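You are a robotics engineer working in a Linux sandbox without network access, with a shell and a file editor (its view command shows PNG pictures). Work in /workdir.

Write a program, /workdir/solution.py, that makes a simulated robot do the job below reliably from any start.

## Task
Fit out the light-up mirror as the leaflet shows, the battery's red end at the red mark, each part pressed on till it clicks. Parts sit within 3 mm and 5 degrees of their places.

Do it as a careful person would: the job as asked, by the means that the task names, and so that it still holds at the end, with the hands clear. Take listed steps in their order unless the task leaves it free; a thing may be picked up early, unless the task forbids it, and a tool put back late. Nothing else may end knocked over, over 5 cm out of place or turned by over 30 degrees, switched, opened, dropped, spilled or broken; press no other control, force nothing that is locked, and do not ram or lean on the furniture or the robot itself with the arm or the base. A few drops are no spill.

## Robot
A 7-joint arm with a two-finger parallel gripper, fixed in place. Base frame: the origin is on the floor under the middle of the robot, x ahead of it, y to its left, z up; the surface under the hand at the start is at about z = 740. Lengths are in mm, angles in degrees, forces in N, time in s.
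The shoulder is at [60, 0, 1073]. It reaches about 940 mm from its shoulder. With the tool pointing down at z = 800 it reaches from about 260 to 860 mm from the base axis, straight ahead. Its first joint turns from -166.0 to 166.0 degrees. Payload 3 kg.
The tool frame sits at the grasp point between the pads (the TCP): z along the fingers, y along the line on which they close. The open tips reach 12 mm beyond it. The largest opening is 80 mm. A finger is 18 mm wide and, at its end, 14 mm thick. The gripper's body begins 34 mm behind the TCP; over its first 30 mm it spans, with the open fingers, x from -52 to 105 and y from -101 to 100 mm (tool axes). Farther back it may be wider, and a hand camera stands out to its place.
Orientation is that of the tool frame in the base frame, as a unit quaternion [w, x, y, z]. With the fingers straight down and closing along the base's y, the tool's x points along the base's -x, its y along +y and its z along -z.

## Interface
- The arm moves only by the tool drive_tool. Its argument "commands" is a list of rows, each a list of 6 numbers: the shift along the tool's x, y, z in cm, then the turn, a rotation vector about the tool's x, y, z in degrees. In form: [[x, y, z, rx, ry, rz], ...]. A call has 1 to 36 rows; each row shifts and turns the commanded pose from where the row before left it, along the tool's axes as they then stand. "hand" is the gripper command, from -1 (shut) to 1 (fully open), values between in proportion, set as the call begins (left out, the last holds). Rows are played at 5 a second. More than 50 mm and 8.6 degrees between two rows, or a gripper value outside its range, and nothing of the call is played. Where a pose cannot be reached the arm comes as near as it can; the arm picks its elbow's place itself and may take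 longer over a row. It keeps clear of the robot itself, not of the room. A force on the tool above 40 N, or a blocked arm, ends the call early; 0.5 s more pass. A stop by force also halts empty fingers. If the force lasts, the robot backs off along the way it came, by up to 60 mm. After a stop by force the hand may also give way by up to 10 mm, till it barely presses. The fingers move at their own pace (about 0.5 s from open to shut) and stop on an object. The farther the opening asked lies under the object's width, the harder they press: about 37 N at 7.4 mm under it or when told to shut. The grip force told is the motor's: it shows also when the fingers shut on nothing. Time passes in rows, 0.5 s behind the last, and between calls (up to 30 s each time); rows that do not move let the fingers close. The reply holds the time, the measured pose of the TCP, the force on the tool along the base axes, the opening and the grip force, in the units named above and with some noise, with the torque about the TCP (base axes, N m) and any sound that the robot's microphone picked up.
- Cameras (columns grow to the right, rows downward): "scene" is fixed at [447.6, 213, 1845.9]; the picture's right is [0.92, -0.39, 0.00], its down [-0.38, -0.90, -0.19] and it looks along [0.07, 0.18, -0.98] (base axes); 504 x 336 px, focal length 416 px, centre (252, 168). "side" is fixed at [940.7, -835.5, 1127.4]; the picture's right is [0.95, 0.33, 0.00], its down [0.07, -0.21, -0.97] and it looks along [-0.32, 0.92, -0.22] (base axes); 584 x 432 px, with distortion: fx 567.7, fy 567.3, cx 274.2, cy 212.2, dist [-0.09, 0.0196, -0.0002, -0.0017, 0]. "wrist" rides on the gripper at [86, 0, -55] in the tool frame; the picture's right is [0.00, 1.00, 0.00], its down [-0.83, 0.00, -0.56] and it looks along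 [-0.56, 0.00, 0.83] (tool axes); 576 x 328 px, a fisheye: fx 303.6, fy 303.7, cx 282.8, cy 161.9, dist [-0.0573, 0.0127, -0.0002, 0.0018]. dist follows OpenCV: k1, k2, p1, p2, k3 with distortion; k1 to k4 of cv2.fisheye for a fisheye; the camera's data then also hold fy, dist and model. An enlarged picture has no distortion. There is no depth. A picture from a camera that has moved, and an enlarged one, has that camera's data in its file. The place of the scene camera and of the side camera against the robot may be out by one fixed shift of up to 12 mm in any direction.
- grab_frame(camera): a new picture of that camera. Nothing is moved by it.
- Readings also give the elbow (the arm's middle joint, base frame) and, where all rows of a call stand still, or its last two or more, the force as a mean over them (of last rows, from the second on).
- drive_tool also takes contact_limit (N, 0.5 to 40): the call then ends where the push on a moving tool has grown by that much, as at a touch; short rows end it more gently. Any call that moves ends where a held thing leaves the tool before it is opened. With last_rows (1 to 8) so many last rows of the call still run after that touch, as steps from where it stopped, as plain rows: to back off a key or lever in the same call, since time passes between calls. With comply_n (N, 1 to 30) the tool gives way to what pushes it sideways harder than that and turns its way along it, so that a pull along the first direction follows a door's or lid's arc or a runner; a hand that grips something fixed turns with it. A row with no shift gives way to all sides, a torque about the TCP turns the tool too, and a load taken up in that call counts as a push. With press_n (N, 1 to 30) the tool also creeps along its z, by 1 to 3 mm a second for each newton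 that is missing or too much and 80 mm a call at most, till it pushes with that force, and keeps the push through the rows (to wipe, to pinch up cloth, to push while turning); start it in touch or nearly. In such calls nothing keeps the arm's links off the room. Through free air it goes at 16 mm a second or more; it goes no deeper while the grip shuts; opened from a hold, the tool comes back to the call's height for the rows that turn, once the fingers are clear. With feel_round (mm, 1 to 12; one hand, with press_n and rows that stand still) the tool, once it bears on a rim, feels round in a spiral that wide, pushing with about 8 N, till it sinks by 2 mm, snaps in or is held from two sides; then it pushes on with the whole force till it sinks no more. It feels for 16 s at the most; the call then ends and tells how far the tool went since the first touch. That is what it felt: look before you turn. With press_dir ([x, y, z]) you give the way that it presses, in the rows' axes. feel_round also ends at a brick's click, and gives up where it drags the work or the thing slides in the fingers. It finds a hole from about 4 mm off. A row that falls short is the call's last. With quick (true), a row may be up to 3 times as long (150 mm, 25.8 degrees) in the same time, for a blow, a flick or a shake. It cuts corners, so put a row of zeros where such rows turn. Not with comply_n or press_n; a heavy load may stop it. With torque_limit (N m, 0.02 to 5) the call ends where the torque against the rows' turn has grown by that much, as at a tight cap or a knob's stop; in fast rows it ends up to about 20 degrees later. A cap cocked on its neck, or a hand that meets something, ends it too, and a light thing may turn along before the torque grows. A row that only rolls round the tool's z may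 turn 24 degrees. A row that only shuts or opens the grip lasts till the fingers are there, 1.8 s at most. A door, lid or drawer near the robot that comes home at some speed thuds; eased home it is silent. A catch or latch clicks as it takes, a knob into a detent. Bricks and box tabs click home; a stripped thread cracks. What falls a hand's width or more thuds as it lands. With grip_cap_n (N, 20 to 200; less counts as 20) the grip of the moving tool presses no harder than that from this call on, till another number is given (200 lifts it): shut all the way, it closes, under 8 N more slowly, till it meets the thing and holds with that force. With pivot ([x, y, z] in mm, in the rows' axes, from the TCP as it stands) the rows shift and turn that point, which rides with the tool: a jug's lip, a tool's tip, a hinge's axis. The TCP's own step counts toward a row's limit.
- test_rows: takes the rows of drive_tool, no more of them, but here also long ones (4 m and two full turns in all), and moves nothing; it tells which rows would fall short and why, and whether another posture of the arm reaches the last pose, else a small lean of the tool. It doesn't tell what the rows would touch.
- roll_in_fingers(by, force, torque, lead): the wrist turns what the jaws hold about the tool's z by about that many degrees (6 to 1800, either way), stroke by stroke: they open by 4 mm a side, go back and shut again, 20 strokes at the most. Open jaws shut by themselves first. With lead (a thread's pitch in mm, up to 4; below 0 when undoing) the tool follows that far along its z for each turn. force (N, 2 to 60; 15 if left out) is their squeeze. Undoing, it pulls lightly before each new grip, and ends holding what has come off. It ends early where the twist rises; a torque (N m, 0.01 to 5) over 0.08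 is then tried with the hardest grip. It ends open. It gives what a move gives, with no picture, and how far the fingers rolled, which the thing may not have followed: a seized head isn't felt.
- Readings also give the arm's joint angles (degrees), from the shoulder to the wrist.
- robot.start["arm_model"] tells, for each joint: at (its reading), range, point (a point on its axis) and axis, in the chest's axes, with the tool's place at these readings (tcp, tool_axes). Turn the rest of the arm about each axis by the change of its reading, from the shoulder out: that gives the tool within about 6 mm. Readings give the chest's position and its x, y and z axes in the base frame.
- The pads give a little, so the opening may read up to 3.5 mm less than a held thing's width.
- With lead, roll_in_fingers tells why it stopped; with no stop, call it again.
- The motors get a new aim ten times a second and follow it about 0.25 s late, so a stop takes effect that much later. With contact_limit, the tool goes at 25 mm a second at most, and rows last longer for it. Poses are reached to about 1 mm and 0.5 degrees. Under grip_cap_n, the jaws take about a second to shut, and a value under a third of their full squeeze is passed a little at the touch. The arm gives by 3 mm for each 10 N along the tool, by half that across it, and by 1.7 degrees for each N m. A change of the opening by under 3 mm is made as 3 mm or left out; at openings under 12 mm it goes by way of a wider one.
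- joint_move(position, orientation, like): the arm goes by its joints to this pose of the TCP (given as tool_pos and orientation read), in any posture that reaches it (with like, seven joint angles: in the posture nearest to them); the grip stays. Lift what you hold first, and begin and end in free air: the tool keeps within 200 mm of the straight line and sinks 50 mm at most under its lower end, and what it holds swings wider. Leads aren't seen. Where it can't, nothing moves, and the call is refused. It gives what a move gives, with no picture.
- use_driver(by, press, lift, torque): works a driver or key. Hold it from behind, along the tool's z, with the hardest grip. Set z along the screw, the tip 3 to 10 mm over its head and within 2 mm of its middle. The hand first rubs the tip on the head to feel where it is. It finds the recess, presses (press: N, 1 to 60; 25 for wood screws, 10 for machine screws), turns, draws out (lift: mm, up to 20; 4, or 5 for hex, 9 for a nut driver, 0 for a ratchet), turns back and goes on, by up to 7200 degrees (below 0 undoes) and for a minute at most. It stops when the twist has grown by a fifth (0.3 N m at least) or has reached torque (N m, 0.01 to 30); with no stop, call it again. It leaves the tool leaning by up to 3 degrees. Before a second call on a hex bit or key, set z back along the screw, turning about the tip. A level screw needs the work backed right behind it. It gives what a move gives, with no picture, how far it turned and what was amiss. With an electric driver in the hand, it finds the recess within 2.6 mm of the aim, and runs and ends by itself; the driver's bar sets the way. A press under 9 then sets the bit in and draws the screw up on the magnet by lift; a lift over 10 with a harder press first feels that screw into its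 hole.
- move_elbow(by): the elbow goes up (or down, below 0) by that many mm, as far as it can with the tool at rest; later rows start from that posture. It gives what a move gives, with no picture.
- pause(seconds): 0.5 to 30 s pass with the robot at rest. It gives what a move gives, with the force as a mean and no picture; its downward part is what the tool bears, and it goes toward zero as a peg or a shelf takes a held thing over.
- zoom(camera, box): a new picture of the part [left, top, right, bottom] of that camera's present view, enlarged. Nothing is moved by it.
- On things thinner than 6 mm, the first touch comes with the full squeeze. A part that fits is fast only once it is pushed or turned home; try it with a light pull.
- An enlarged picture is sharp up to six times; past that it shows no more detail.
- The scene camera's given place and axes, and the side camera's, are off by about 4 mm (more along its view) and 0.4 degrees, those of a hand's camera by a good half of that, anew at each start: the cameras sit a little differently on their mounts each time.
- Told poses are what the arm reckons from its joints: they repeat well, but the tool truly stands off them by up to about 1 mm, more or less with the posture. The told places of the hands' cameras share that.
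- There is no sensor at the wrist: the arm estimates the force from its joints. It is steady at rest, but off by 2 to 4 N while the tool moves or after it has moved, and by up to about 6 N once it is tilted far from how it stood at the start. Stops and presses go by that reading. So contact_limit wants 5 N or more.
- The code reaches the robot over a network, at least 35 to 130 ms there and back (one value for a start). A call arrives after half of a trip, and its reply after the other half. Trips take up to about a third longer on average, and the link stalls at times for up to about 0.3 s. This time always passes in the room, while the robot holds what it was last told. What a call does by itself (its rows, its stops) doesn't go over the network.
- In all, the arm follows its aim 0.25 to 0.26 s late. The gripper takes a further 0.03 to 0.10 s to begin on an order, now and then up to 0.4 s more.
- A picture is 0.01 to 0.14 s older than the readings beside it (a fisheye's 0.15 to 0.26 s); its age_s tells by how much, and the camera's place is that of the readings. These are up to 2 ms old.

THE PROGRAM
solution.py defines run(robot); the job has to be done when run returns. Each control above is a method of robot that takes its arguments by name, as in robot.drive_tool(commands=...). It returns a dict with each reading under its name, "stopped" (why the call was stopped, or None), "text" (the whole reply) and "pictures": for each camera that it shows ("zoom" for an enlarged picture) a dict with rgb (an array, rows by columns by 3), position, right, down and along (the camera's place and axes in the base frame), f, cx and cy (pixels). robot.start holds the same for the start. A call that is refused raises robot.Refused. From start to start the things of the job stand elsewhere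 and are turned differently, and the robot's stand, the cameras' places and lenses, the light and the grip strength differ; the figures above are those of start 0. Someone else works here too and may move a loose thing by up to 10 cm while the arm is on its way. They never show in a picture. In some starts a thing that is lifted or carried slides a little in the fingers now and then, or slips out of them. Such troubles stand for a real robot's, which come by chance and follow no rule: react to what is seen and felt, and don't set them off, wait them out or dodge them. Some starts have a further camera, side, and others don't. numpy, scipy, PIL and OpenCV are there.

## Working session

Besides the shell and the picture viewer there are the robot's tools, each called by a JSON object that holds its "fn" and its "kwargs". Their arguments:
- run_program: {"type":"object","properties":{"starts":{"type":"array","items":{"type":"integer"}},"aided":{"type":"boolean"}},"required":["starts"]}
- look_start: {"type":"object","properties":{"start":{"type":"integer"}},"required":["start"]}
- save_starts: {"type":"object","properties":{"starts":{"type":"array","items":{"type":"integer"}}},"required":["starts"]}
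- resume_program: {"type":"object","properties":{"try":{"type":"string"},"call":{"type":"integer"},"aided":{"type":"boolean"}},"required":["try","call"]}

Start 0 reads:
time_s: 0.0
tool_pos: [60.8, 455.1, 1026.3]
orientation: [0.0, 0.0, 1.0, 0.0]
wrist_force: [0.0, 0.0, 0.0]
moment: [0.0, 0.0, 0.0]
finger_gap: 80.0
grip_force: 0.0
joint angles: [63.2, -14.1, 26.0, 139.7, 7.7, 53.3, 84.0]
elbow: [24.9, 11.9, 1397.9]
chest position: [-0.0, 0.1, 1073.1]
chest axes: [[1.0, 0.0002, 0.0], [-0.0002, 1.0, 0.0], [0.0, 0.0, 1.0]]
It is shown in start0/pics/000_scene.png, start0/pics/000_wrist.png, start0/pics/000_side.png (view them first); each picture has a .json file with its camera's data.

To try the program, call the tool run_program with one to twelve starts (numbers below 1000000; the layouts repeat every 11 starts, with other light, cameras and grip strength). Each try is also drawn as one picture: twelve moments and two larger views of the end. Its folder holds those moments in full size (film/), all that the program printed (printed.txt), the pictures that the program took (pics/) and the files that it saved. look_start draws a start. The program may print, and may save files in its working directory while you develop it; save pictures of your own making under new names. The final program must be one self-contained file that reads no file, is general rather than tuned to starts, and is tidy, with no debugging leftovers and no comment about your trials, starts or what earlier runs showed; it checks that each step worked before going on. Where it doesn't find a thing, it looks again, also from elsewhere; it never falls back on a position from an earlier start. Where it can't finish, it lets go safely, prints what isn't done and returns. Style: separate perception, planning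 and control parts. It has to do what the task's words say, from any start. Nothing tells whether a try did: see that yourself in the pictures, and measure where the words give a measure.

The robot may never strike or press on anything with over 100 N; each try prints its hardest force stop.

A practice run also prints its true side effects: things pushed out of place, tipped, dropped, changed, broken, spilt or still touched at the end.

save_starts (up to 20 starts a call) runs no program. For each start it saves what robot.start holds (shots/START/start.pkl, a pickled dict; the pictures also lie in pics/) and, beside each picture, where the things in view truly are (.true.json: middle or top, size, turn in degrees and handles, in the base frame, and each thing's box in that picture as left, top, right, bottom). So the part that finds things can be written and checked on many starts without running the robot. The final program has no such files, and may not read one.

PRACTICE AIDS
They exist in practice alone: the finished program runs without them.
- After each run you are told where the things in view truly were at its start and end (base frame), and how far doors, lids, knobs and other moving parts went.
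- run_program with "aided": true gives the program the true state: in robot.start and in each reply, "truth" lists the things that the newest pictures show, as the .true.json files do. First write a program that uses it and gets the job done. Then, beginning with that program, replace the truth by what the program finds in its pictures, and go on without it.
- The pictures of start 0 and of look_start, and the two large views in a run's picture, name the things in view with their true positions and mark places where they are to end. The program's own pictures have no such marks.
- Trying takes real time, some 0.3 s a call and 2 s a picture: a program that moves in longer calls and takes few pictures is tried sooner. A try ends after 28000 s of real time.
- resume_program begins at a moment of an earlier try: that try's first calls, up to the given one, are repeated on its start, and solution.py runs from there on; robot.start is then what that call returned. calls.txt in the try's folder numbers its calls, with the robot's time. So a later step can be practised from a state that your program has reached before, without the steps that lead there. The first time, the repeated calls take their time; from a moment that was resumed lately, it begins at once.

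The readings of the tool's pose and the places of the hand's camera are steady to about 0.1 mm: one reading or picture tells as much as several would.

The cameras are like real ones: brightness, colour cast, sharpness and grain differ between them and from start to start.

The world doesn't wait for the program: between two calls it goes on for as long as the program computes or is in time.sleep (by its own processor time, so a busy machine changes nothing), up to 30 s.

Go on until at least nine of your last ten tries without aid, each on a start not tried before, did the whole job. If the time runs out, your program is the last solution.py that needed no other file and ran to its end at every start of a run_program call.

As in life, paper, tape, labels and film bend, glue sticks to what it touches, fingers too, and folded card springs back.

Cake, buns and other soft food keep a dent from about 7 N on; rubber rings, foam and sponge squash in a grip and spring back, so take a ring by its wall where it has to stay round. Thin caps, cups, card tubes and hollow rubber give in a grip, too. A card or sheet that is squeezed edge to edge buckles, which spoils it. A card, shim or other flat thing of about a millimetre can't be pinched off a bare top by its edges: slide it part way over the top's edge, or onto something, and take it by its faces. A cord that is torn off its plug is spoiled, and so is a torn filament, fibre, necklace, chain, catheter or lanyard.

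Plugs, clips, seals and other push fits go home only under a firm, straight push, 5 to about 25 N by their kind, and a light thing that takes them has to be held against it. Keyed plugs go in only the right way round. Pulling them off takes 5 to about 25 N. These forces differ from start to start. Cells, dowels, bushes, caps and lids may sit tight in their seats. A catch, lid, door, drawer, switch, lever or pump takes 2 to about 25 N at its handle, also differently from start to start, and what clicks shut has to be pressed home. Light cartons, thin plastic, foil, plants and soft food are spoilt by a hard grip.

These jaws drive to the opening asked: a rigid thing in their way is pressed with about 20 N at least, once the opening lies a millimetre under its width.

```bash
cd /workdir; ls -laR . | head -50; cat start0/pics/*.json; nproc; free -g; python3 -c "import cv2, numpy, scipy; print(cv2.__version__, numpy.__version__, scipy.__version__)"; pip list 2>/dev/null
```

```text
.:
total 16
drwxr-xr-x  4 agent agent 4096 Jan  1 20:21 .
drwxr-xr-x 22 root  root  4096 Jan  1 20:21 ..
drwxr-xr-x  2 agent agent 4096 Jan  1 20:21 pics
drwxr-xr-x  3 agent agent 4096 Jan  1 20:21 start0

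./pics:
total 8
drwxr-xr-x 2 agent agent 4096 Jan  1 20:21 .
drwxr-xr-x 4 agent agent 4096 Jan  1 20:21 ..

./start0:
total 12
drwxr-xr-x 3 agent agent 4096 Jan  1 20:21 .
drwxr-xr-x 4 agent agent 4096 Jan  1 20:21 ..
drwxr-xr-x 2 agent agent 4096 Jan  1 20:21 pics

./start0/pics:
total 964
drwxr-xr-x 2 agent agent   4096 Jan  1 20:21 .
drwxr-xr-x 3 agent agent   4096 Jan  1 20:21 ..
-rw-r--r-- 1 agent agent    194 Jan  1  1970 000_scene.json
-rw-r--r-- 1 agent agent 305155 Jan  1  1970 000_scene.png
-rw-r--r-- 1 agent agent    273 Jan  1  1970 000_side.json
-rw-r--r-- 1 agent agent 367167 Jan  1  1970 000_side.png
-rw-r--r-- 1 agent agent    270 Jan  1  1970 000_wrist.json
-rw-r--r-- 1 agent agent 288239 Jan  1  1970 000_wrist.png
{"position": [447.6, 213.0, 1845.9], "right": [0.9212, -0.389, 0.0], "down": [-0.3818, -0.904, -0.1926], "along": [0.0749, 0.1774, -0.9813], "f": 415.7, "cx": 252.0, "cy": 168.0, "age_s": 0.062}{"position": [940.7, -835.5, 1127.4], "right": [0.9454, 0.3259, 0.0], "down": [0.073, -0.2118, -0.9746], "along": [-0.3176, 0.9214, -0.2241], "f": 567.7, "cx": 274.2, "cy": 212.2, "fy": 567.3, "dist": [-0.09, 0.0196, -0.0002, -0.0017, 0], "model": "radial", "age_s": 0.056}{"position": [-24.5, 454.5, 1081.1], "right": [0.0005, 1.0, -0.0001], "down": [0.827, -0.0003, 0.5623], "along": [0.5623, -0.0004, -0.827], "f": 303.6, "cx": 282.8, "cy": 161.9, "fy": 303.7, "dist": [-0.0573, 0.0127, -0.0002, 0.0018], "model": "fisheye", "age_s": 0.188}2
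               total        used        free      shared  buff/cache   available
Mem:               3           0           3           0           0           3
Swap:              0           0           0
4.12.0 2.3.5 1.16.1
```

View /workdir/start0/pics/000_scene.png

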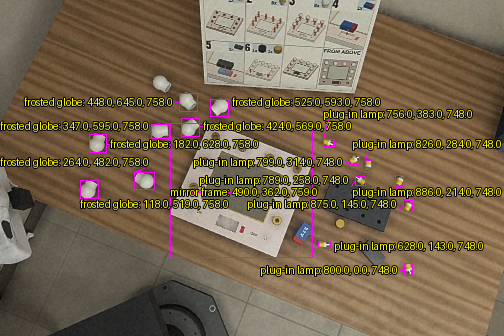

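View /workdir/start0/pics/000_wrist.png

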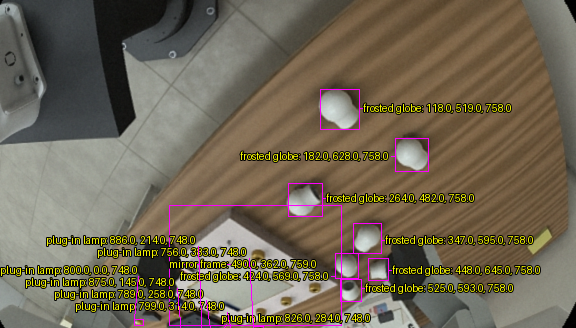

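View /workdir/start0/pics/000_side.png

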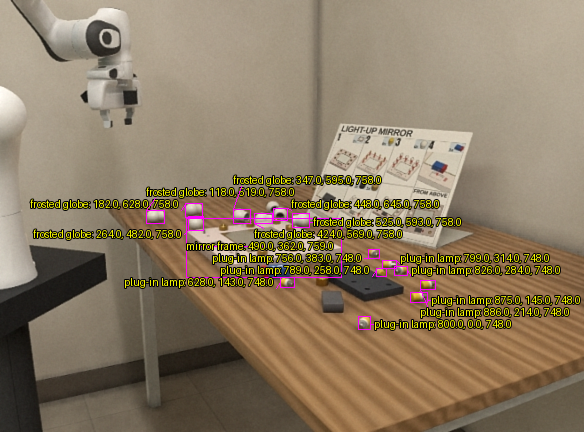

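{"fn": "save_starts", "kwargs": {"starts": [0,1,2,3,4,5,6,7,8,9,10]}}

```text
shots/0: start.pkl, pics/000_scene.true.json, pics/000_wrist.true.json, pics/000_side.true.json
shots/1: start.pkl, pics/000_scene.true.json, pics/000_wrist.true.json, pics/000_side.true.json
shots/2: start.pkl, pics/000_scene.true.json, pics/000_wrist.true.json, pics/000_side.true.json
shots/3: start.pkl, pics/000_scene.true.json, pics/000_wrist.true.json, pics/000_side.true.json
shots/4: start.pkl, pics/000_scene.true.json, pics/000_wrist.true.json, pics/000_side.true.json
shots/5: start.pkl, pics/000_scene.true.json, pics/000_wrist.true.json, pics/000_side.true.json
shots/6: start.pkl, pics/000_scene.true.json, pics/000_wrist.true.json, pics/000_side.true.json
shots/7: start.pkl, pics/000_scene.true.json, pics/000_wrist.true.json, pics/000_side.true.json
shots/8: start.pkl, pics/000_scene.true.json, pics/000_wrist.true.json, pics/000_side.true.json
shots/9: start.pkl, pics/000_scene.true.json, pics/000_wrist.true.json, pics/000_side.true.json
shots/10: start.pkl, pics/000_scene.true.json, pics/000_wrist.true.json, pics/000_side.true.json
```

{"fn": "look_start", "kwargs": {"start": 1}}

```text
time_s: 0.0
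tool_pos: [418.2, 188.0, 1087.5]
orientation: [-0.001, -0.001, 1.0, 0.0]
wrist_force: [0.0, 0.0, 0.0]
moment: [0.0, 0.0, 0.0]
finger_gap: 80.2
grip_force: 0.1
joint angles: [27.3, -25.8, 0.4, 142.5, 0.2, 63.4, 27.5]
elbow: [4.0, -29.0, 1393.0]
chest position: [0.1, -0.0, 1073.1]
chest axes: [[1.0, 0.0002, 0.0], [-0.0002, 1.0, 0.0], [0.0, 0.0, 1.0]]
pictures: runs/002_start1/pics/000_scene.png, runs/002_start1/pics/000_wrist.png, runs/002_start1/pics/000_side.png
```

```bash
cd /workdir; ls -R shots/0; for f in shots/0/pics/*scene.true.json; do python3 -c "
import json,sys
d=json.load(open('$f'))
for x in (d if isinstance(d,list) else d.items()): print(x)
"; done; python3 -c "
import pickle
d=pickle.load(open('shots/0/start.pkl','rb'))
for k,v in d.items():
    if k=='pictures':
        for c,p in v.items(): print(c,{a:(b if a!='rgb' else b.shape) for a,b in p.items()})
    else: print(k,repr(v))
"
```

```text
shots/0:
pics
start.pkl

shots/0/pics:
000_scene.json
000_scene.png
000_scene.true.json
000_side.json
000_side.png
000_side.true.json
000_wrist.json
000_wrist.png
000_wrist.true.json
('time_s', 0.0)
('things', [{'name': 'mirror frame', 'centre': [490.0, 362.0, 759.0], 'size': [296.0, 266.0, 38.0], 'yaw': -45.0, 'tilt': 0, 'foot_top_z': [740.0, 778.0], 'box': [170, 123, 312, 257]}, {'name': 'plug-in lamp', 'centre': [826.0, 284.0, 748.0], 'size': [16.0, 16.0, 28.0], 'yaw': -123.0, 'tilt': 90, 'foot_top_z': [740.0, 756.0], 'box': [365, 160, 371, 171]}, {'name': 'frosted globe', 'centre': [182.0, 628.0, 758.0], 'size': [39.0, 37.0, 45.0], 'yaw': -36.0, 'tilt': 85, 'foot_top_z': [738.0, 778.0], 'box': [89, 134, 106, 152]}, {'name': 'plug-in lamp', 'centre': [799.0, 314.0, 748.0], 'size': [16.0, 16.0, 28.0], 'yaw': 9.0, 'tilt': 90, 'foot_top_z': [740.0, 756.0], 'box':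 [349, 155, 359, 164]}, {'name': 'frosted globe', 'centre': [448.0, 645.0, 758.0], 'size': [39.0, 37.0, 45.0], 'yaw': -162.0, 'tilt': 85, 'foot_top_z': [738.0, 778.0], 'box': [179, 93, 197, 111]}, {'name': 'plug-in lamp', 'centre': [789.0, 258.0, 748.0], 'size': [16.0, 16.0, 28.0], 'yaw': 116.0, 'tilt': 90, 'foot_top_z': [740.0, 756.0], 'box': [355, 176, 365, 185]}, {'name': 'frosted globe', 'centre': [424.0, 569.0, 758.0], 'size': [39.0, 37.0, 45.0], 'yaw': -65.0, 'tilt': 85, 'foot_top_z': [738.0, 778.0], 'box': [181, 118, 199, 136]}, {'name': 'plug-in lamp', 'centre': [875.0, 145.0, 748.0], 'size': [16.0, 16.0, 28.0], 'yaw': 33.0, 'tilt': 90, 'foot_top_z': [740.0, 756.0], 'box': [403, 200, 412, 211]}, {'name': 'frosted globe', 'centre': [264.0, 482.0, 758.0], 'size': [39.0, 37.0, 45.0], 'yaw': 39.0, 'tilt': 85, 'foot_top_z': [738.0, 778.0], 'box': [134, 172, 154, 189]}, {'name': 'plug-in lamp', 'centre': [628.0, 143.0, 748.0], 'size': [16.0, 16.0, 28.0], 'yaw': -24.0, 'tilt': 90, 'foot_top_z': [740.0, 756.0], 'box': [318, 241, 330, 247]}, {'name': 'frosted globe', 'centre': [118.0, 519.0, 758.0], 'size': [39.0, 37.0, 45.0], 'yaw': -45.0, 'tilt': 85, 'foot_top_z': [738.0, 778.0], 'box': [80, 180, 98, 198]}, {'name': 'plug-in lamp', 'centre': [756.0, 383.0, 748.0], 'size': [16.0, 16.0, 28.0], 'yaw': -46.0, 'tilt': 90, 'foot_top_z': [740.0, 756.0], 'box': [323, 139, 334, 146]}, {'name': 'frosted globe', 'centre': [525.0, 593.0, 758.0], 'size': [39.0, 37.0, 45.0], 'yaw': 107.0, 'tilt': 85, 'foot_top_z': [738.0, 778.0], 'box': [210, 99, 228, 116]}, {'name': 'plug-in lamp', 'centre': [800.0, 0.0, 748.0], 'size': [16.0, 16.0, 28.0], 'yaw': -99.0, 'tilt': 90, 'foot_top_z': [740.0, 756.0], 'box': [404, 263, 412, 275]}, {'name': 'frosted globe', 'centre': [347.0, 595.0, 758.0],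 'size': [39.0, 37.0, 45.0], 'yaw': -106.0, 'tilt': 85, 'foot_top_z': [738.0, 778.0], 'box': [151, 124, 169, 138]}, {'name': 'plug-in lamp', 'centre': [886.0, 214.0, 748.0], 'size': [16.0, 16.0, 28.0], 'yaw': 39.0, 'tilt': 90, 'foot_top_z': [740.0, 756.0], 'box': [395, 175, 403, 186]}])
stopped None
text 'time_s: 0.0\ntool_pos: [60.8, 455.1, 1026.3]\norientation: [0.0, 0.0, 1.0, 0.0]\nwrist_force: [0.0, 0.0, 0.0]\nmoment: [0.0, 0.0, 0.0]\nfinger_gap: 80.0\ngrip_force: 0.0\njoint angles: [63.2, -14.1, 26.0, 139.7, 7.7, 53.3, 84.0]\nelbow: [24.9, 11.9, 1397.9]\nchest position: [-0.0, 0.1, 1073.1]\nchest axes: [[1.0, 0.0002, 0.0], [-0.0002, 1.0, 0.0], [0.0, 0.0, 1.0]]'
time_s 0.0
tool_pos [60.8, 455.1, 1026.3]
orientation [0.0, 0.0, 1.0, 0.0]
wrist_force [0.0, 0.0, 0.0]
moment [0.0, 0.0, 0.0]
finger_gap 80.0
grip_force 0.0
joint angles [63.2, -14.1, 26.0, 139.7, 7.7, 53.3, 84.0]
elbow [24.9, 11.9, 1397.9]
chest position [-0.0, 0.1, 1073.1]
chest axes [[1.0, 0.0002, 0.0], [-0.0002, 1.0, 0.0], [0.0, 0.0, 1.0]]
scene {'position': array([ 447.6,  213. , 1845.9]), 'right': array([ 0.9212, -0.389 ,  0.    ]), 'down': array([-0.3818, -0.904 , -0.1926]), 'along': array([ 0.0749,  0.1774, -0.9813]), 'f': 415.7, 'cx': 252.0, 'cy': 168.0, 'age_s': 0.062, 'rgb': (336, 504, 3)}
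wrist {'position': array([ -24.5,  454.5, 1081.1]), 'right': array([ 5.e-04,  1.e+00, -1.e-04]), 'down': array([ 8.270e-01, -3.000e-04,  5.623e-01]), 'along': array([ 5.623e-01, -4.000e-04, -8.270e-01]), 'f': 303.6, 'cx': 282.8, 'cy': 161.9, 'fy': 303.7, 'dist': array([-0.0573,  0.0127, -0.0002,  0.0018]), 'model': 'fisheye', 'age_s': 0.188, 'rgb': (328, 576, 3)}
side {'position': array([ 940.7, -835.5, 1127.4]), 'right': array([0.9454, 0.3259, 0.    ]), 'down': array([ 0.073 , -0.2118, -0.9746]), 'along': array([-0.3176,  0.9214, -0.2241]), 'f': 567.7, 'cx': 274.2, 'cy': 212.2, 'fy': 567.3, 'dist': array([-0.09  ,  0.0196, -0.0002, -0.0017,  0.    ]), 'model': 'radial', 'age_s': 0.056, 'rgb': (432, 584, 3)}
arm_model {'at': [63.24, -14.11, 26.01, 139.69, 7.68, 53.29, 83.97], 'range': [[-164.0, 164.0], [-99.0, 99.0], [-164.0, 164.0], [6.0, 174.0], [-164.0, 164.0], [-33.0, 179.0], [-209.0, 119.0]], 'point': [[60.0, 0.0, 0.0], [60.0, 0.0, 0.0], [25.3, -68.8, 306.5], [25.4, 11.7, 324.5], [51.9, 367.6, 160.5], [51.9, 367.6, 160.5], [61.2, 455.1, 53.5]], 'axis': [[0.0, 0.0, 1.0], [-0.8929, 0.4502, 0.0], [-0.1097, -0.2176, 0.9698], [-0.994, 0.0249, -0.1069], [0.0842, 0.7972, -0.5978], [-0.9944, 0.1053, 0.0003], [-0.0003, -0.0001, -1.0]], 'slides': [False, False, False, False, False, False, False], 'tcp': [61.1, 455.1, -46.5], 'tool_axes': [[-1.0, 0.0002, 0.0003], [0.0002, 1.0, -0.0001], [-0.0003, -0.0001, -1.0]]}
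```

View /workdir/shots/0/pics/000_scene.png

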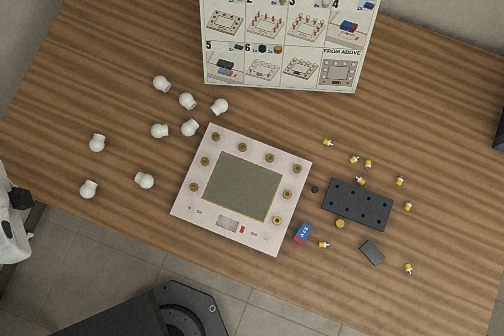

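```bash
cd /workdir; cat > solution.py <<'E'
def run(robot):
    for cam, box in [('side',[310,115,480,255]),('side',[330,120,410,190]),('side',[395,125,475,195]),('side',[315,165,395,235]),('side',[380,175,465,245]),
                     ('scene',[190,0,390,100]),('scene',[195,0,285,60]),('scene',[280,0,380,60]),('scene',[195,35,285,95]),('scene',[280,35,370,95]),
                     ('scene',[160,115,320,265]),('scene',[280,170,420,280]),('scene',[200,200,320,260]),('scene',[140,70,240,140]),('scene',[315,130,410,195])]:
        r = robot.zoom(camera=cam, box=box)
        p = r['pictures']['zoom']
        print(cam, box, r.get('time_s'), {k:(v if k!='rgb' else v.shape) for k,v in p.items()})
    print(r.keys()); print(r['text'])
E
python3 - <<'E'
from PIL import Image
ims=[Image.open(f'shots/{i}/pics/000_scene.png') for i in range(11)]
print([i.size for i in ims])
W=Image.new('RGB',(504*3,336*4))
for i,im in enumerate(ims): W.paste(im,((i%3)*504,(i//3)*336))
W.save('all_scene.png')
E
```

```text
[(504, 336), (504, 336), (504, 336), (504, 336), (504, 336), (504, 336), (504, 336), (504, 336), (504, 336), (504, 336), (504, 336)]
```

{"fn": "run_program", "kwargs": {"starts": [0], "aided": true}}

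```text
start 0: the program ran to its end; ended at 1 s after 15 calls; force stops 0; side effects: none; picture: runs/003_start0/film.png
truly, at the start (base frame, mm): mirror frame middle [490.0, 362.0, 759.0], turned -45.0 degrees; plug-in lamp middle [826.0, 284.0, 748.0], turned -123.0 degrees; frosted globe middle [182.0, 628.0, 758.0], turned -36.0 degrees; plug-in lamp middle [799.0, 314.0, 748.0], turned 9.0 degrees; frosted globe middle [448.0, 645.0, 758.0], turned -162.0 degrees; plug-in lamp middle [789.0, 258.0, 748.0], turned 116.0 degrees; frosted globe middle [424.0, 569.0, 758.0], turned -65.0 degrees; plug-in lamp middle [875.0, 145.0, 748.0], turned 33.0 degrees; frosted globe middle [264.0, 482.0, 758.0], turned 39.0 degrees; plug-in lamp middle [628.0, 143.0, 748.0], turned -24.0 degrees; frosted globe middle [118.0, 519.0, 758.0], turned -45.0 degrees; plug-in lamp middle [756.0, 383.0, 748.0], turned -46.0 degrees; frosted globe middle [525.0, 593.0, 758.0], turned 107.0 degrees; plug-in lamp middle [800.0, 0.0, 748.0], turned -99.0 degrees; frosted globe middle [347.0, 595.0, 758.0], turned -106.0 degrees; plug-in lamp middle [886.0, 214.0, 748.0], turned 39.0 degrees
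truly, at the end (base frame, mm): mirror frame middle [490.0, 362.0, 759.0], turned -45.0 degrees; plug-in lamp middle [826.0, 284.0, 748.0], turned -123.0 degrees; frosted globe middle [182.0, 628.0, 758.0], turned -36.0 degrees; plug-in lamp middle [799.0, 314.0, 748.0], turned 9.0 degrees; frosted globe middle [448.0, 645.0, 758.0], turned -162.0 degrees; plug-in lamp middle [789.0, 258.0, 748.0], turned 116.0 degrees; frosted globe middle [424.0, 569.0, 758.0], turned -65.0 degrees; plug-in lamp middle [875.0, 145.0, 748.0], turned 33.0 degrees; frosted globe middle [264.0, 482.0, 758.0], turned 39.0 degrees; plug-in lamp middle [628.0, 143.0, 748.0], turned -24.0 degrees; frosted globe middle [118.0, 519.0, 758.0], turned -45.0 degrees; plug-in lamp middle [756.0, 383.0, 748.0], turned -46.0 degrees; frosted globe middle [525.0, 593.0, 758.0], turned 107.0 degrees; plug-in lamp middle [800.0, 0.0, 748.0], turned -99.0 degrees; frosted globe middle [347.0, 595.0, 758.0], turned -106.0 degrees; plug-in lamp middle [886.0, 214.0, 748.0], turned 39.0 degrees
': 940.8, 'age_s': 0.091, 'rgb': (336, 504, 3)}
scene [280, 0, 380, 60] None {'position': array([ 447.6,  213. , 1845.9]), 'right': array([ 0.9212, -0.389 ,  0.    ]), 'down': array([-0.3818, -0.904 , -0.1926]), 'along': array([ 0.0749,  0.1774, -0.9813]), 'f': 2094.9, 'cx': -141.1, 'cy': 846.7, 'age_s': 0.038, 'rgb': (336, 504, 3)}
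scene [195, 35, 285, 95] None {'position': array([ 447.6,  213. , 1845.9]), 'right': array([ 0.9212, -0.389 ,  0.    ]), 'down': array([-0.3818, -0.904 , -0.1926]), 'along': array([ 0.0749,  0.1774, -0.9813]), 'f': 2327.7, 'cx': 319.2, 'cy': 744.8, 'age_s': 0.061, 'rgb': (336, 504, 3)}
scene [280, 35, 370, 95] None {'position': array([ 447.6,  213. , 1845.9]), 'right': array([ 0.9212, -0.389 ,  0.    ]), 'down': array([-0.3818, -0.904 , -0.1926]), 'along': array([ 0.0749,  0.1774, -0.9813]), 'f': 2327.7, 'cx': -156.8, 'cy': 744.8, 'age_s': 0.085, 'rgb': (336, 504, 3)}
scene [160, 115, 320, 265] None {'position': array([ 447.6,  213. , 1845.9]), 'right': array([ 0.9212, -0.389 ,  0.    ]), 'down': array([-0.3818, -0.904 , -0.1926]), 'along': array([ 0.0749,  0.1774, -0.9813]), 'f': 931.1, 'cx': 278.9, 'cy': 118.7, 'age_s': 0.098, 'rgb': (336, 504, 3)}
scene [280, 170, 420, 280] None {'position': array([ 447.6,  213. , 1845.9]), 'right': array([ 0.9212, -0.389 ,  0.    ]), 'down': array([-0.3818, -0.904 , -0.1926]), 'along': array([ 0.0749,  0.1774, -0.9813]), 'f': 1269.7, 'cx': -47.3, 'cy': -6.1, 'age_s': 0.044, 'rgb': (336, 504, 3)}
scene [200, 200, 320, 260] None {'position': array([ 447.6,  213. , 1845.9]), 'right': array([ 0.9212, -0.389 ,  0.    ]), 'down': array([-0.3818, -0.904 , -0.1926]), 'along': array([ 0.0749,  0.1774, -0.9813]), 'f': 1745.8, 'cx': 218.4, 'cy': -92.4, 'age_s': 0.068, 'rgb': (336, 504, 3)}
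scene [140, 70, 240, 140] None {'position': array([ 447.6,  213. , 1845.9]), 'right': array([ 0.9212, -0.389 ,  0.    ]), 'down': array([-0.3818, -0.904 , -0.1926]), 'along': array([ 0.0749,  0.1774, -0.9813]), 'f': 1995.2, 'cx': 549.6, 'cy': 470.4, 'age_s': 0.091, 'rgb': (336, 504, 3)}
scene [315, 130, 410, 195] None {'position': array([ 447.6,  213. , 1845.9]), 'right': array([ 0.9212, -0.389 ,  0.    ]), 'down': array([-0.3818, -0.904 , -0.1926]), 'along': array([ 0.0749,  0.1774, -0.9813]), 'f': 2148.6, 'cx': -319.2, 'cy': 196.4, 'age_s': 0.038, 'rgb': (336, 504, 3)}
dict_keys(['stopped', 'text', '5.17 times; it has an f, cx and cy of its own', 'truth', 'pictures'])
5.17 times; it has an f, cx and cy of its own
```

View /workdir/all_scene.png

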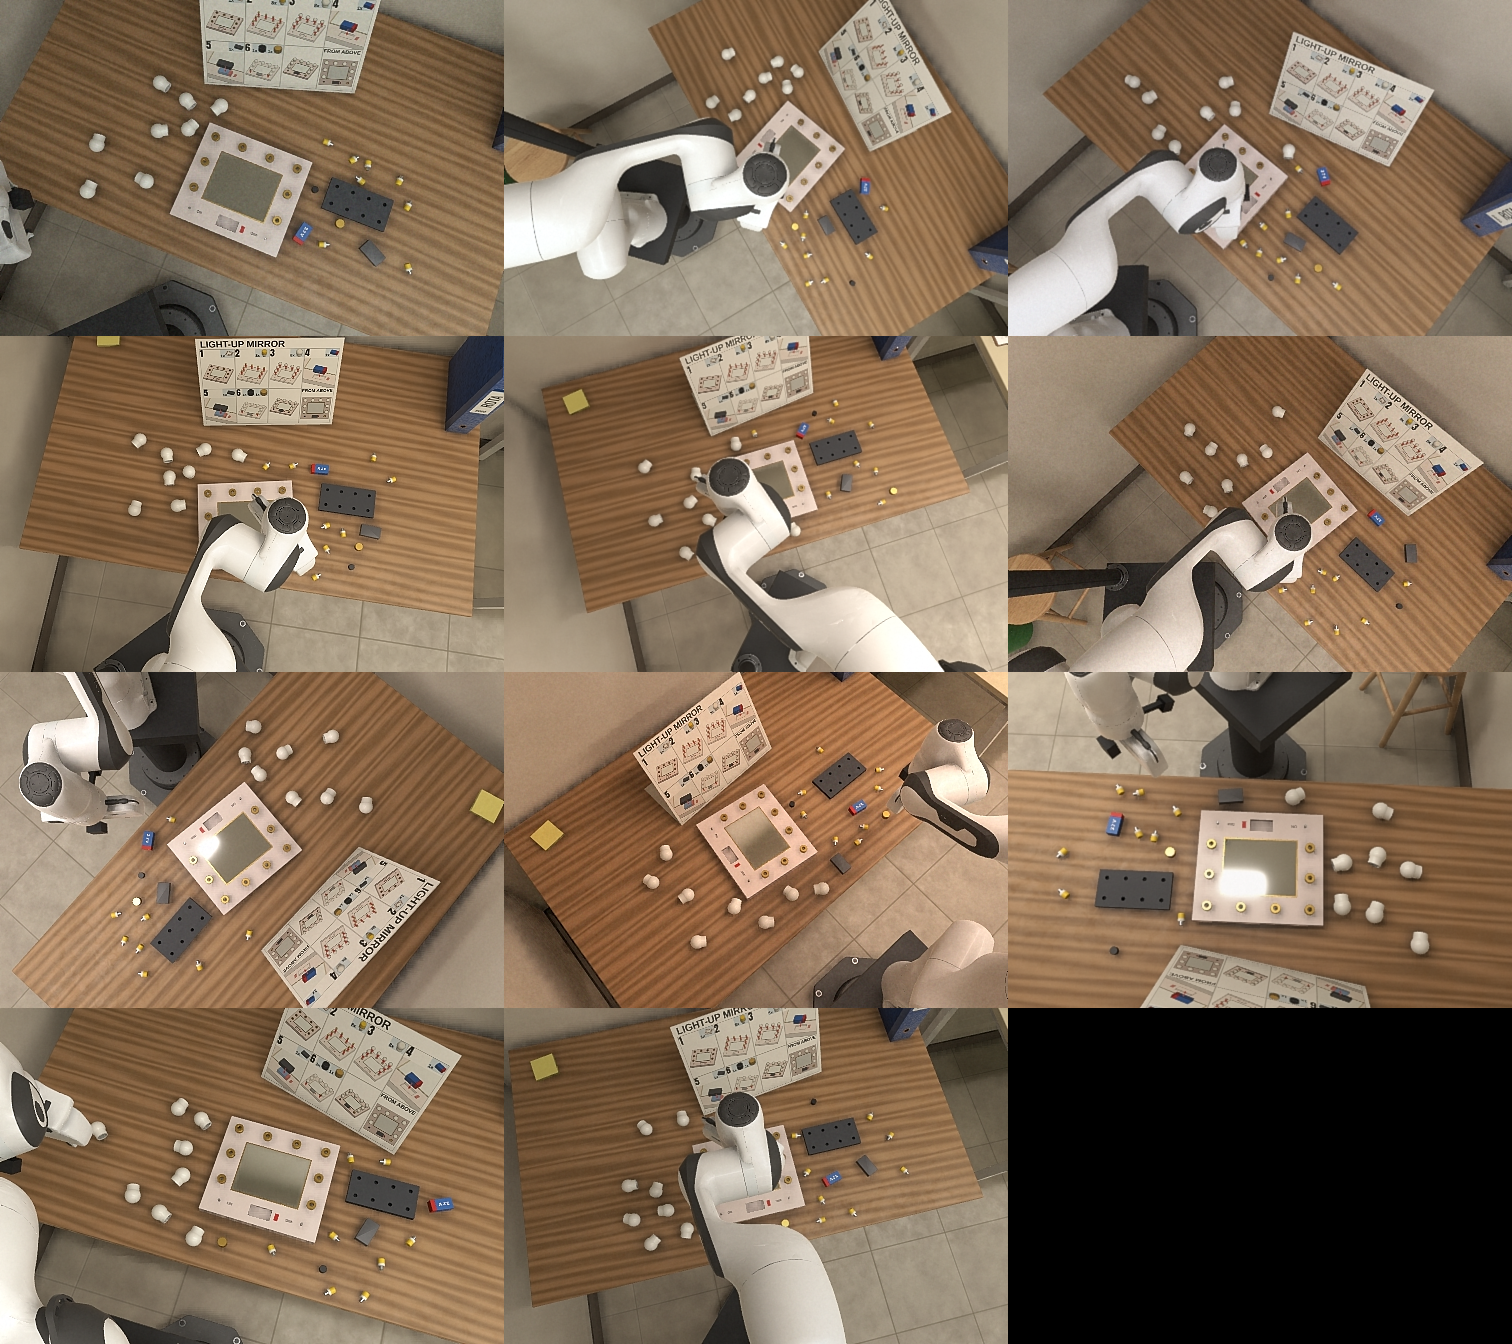

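```bash
cd /workdir; ls runs/003_start0 runs/003_start0/pics; cat > mont.py <<'E'
import sys
from PIL import Image
out=sys.argv[1]; cols=int(sys.argv[2]); sc=float(sys.argv[3]); fs=sys.argv[4:]
ims=[Image.open(f).convert('RGB') for f in fs]
ims=[i.resize((int(i.width*sc),int(i.height*sc)),Image.LANCZOS) if sc!=1 else i for i in ims]
w=max(i.width for i in ims); h=max(i.height for i in ims)
W=Image.new('RGB',(w*cols,h*((len(ims)+cols-1)//cols)))
for i,im in enumerate(ims): W.paste(im,((i%cols)*w,(i//cols)*h))
W.save(out)
E
cd runs/003_start0/pics; L=($(ls *zoom*.png)); python3 /workdir/mont.py /workdir/m1.png 2 1.2 ${L[@]:1:4};  python3 /workdir/mont.py /workdir/m2.png 2 1.3 ${L[@]:6:4}; python3 /workdir/mont.py /workdir/m3.png 2 1.3 ${L[@]:10:5}
```

```text
runs/003_start0:
calls.txt
film
film.png
pics
printed.txt
solution.py

runs/003_start0/pics:
000_scene.json
000_scene.png
000_side.json
000_side.png
000_wrist.json
000_wrist.png
001_zoom.json
001_zoom.png
002_zoom.json
002_zoom.png
003_zoom.json
003_zoom.png
004_zoom.json
004_zoom.png
005_zoom.json
005_zoom.png
006_zoom.json
006_zoom.png
007_zoom.json
007_zoom.png
008_zoom.json
008_zoom.png
009_zoom.json
009_zoom.png
010_zoom.json
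010_zoom.png
011_zoom.json
011_zoom.png
012_zoom.json
012_zoom.png
013_zoom.json
013_zoom.png
014_zoom.json
014_zoom.png
015_zoom.json
015_zoom.png
```

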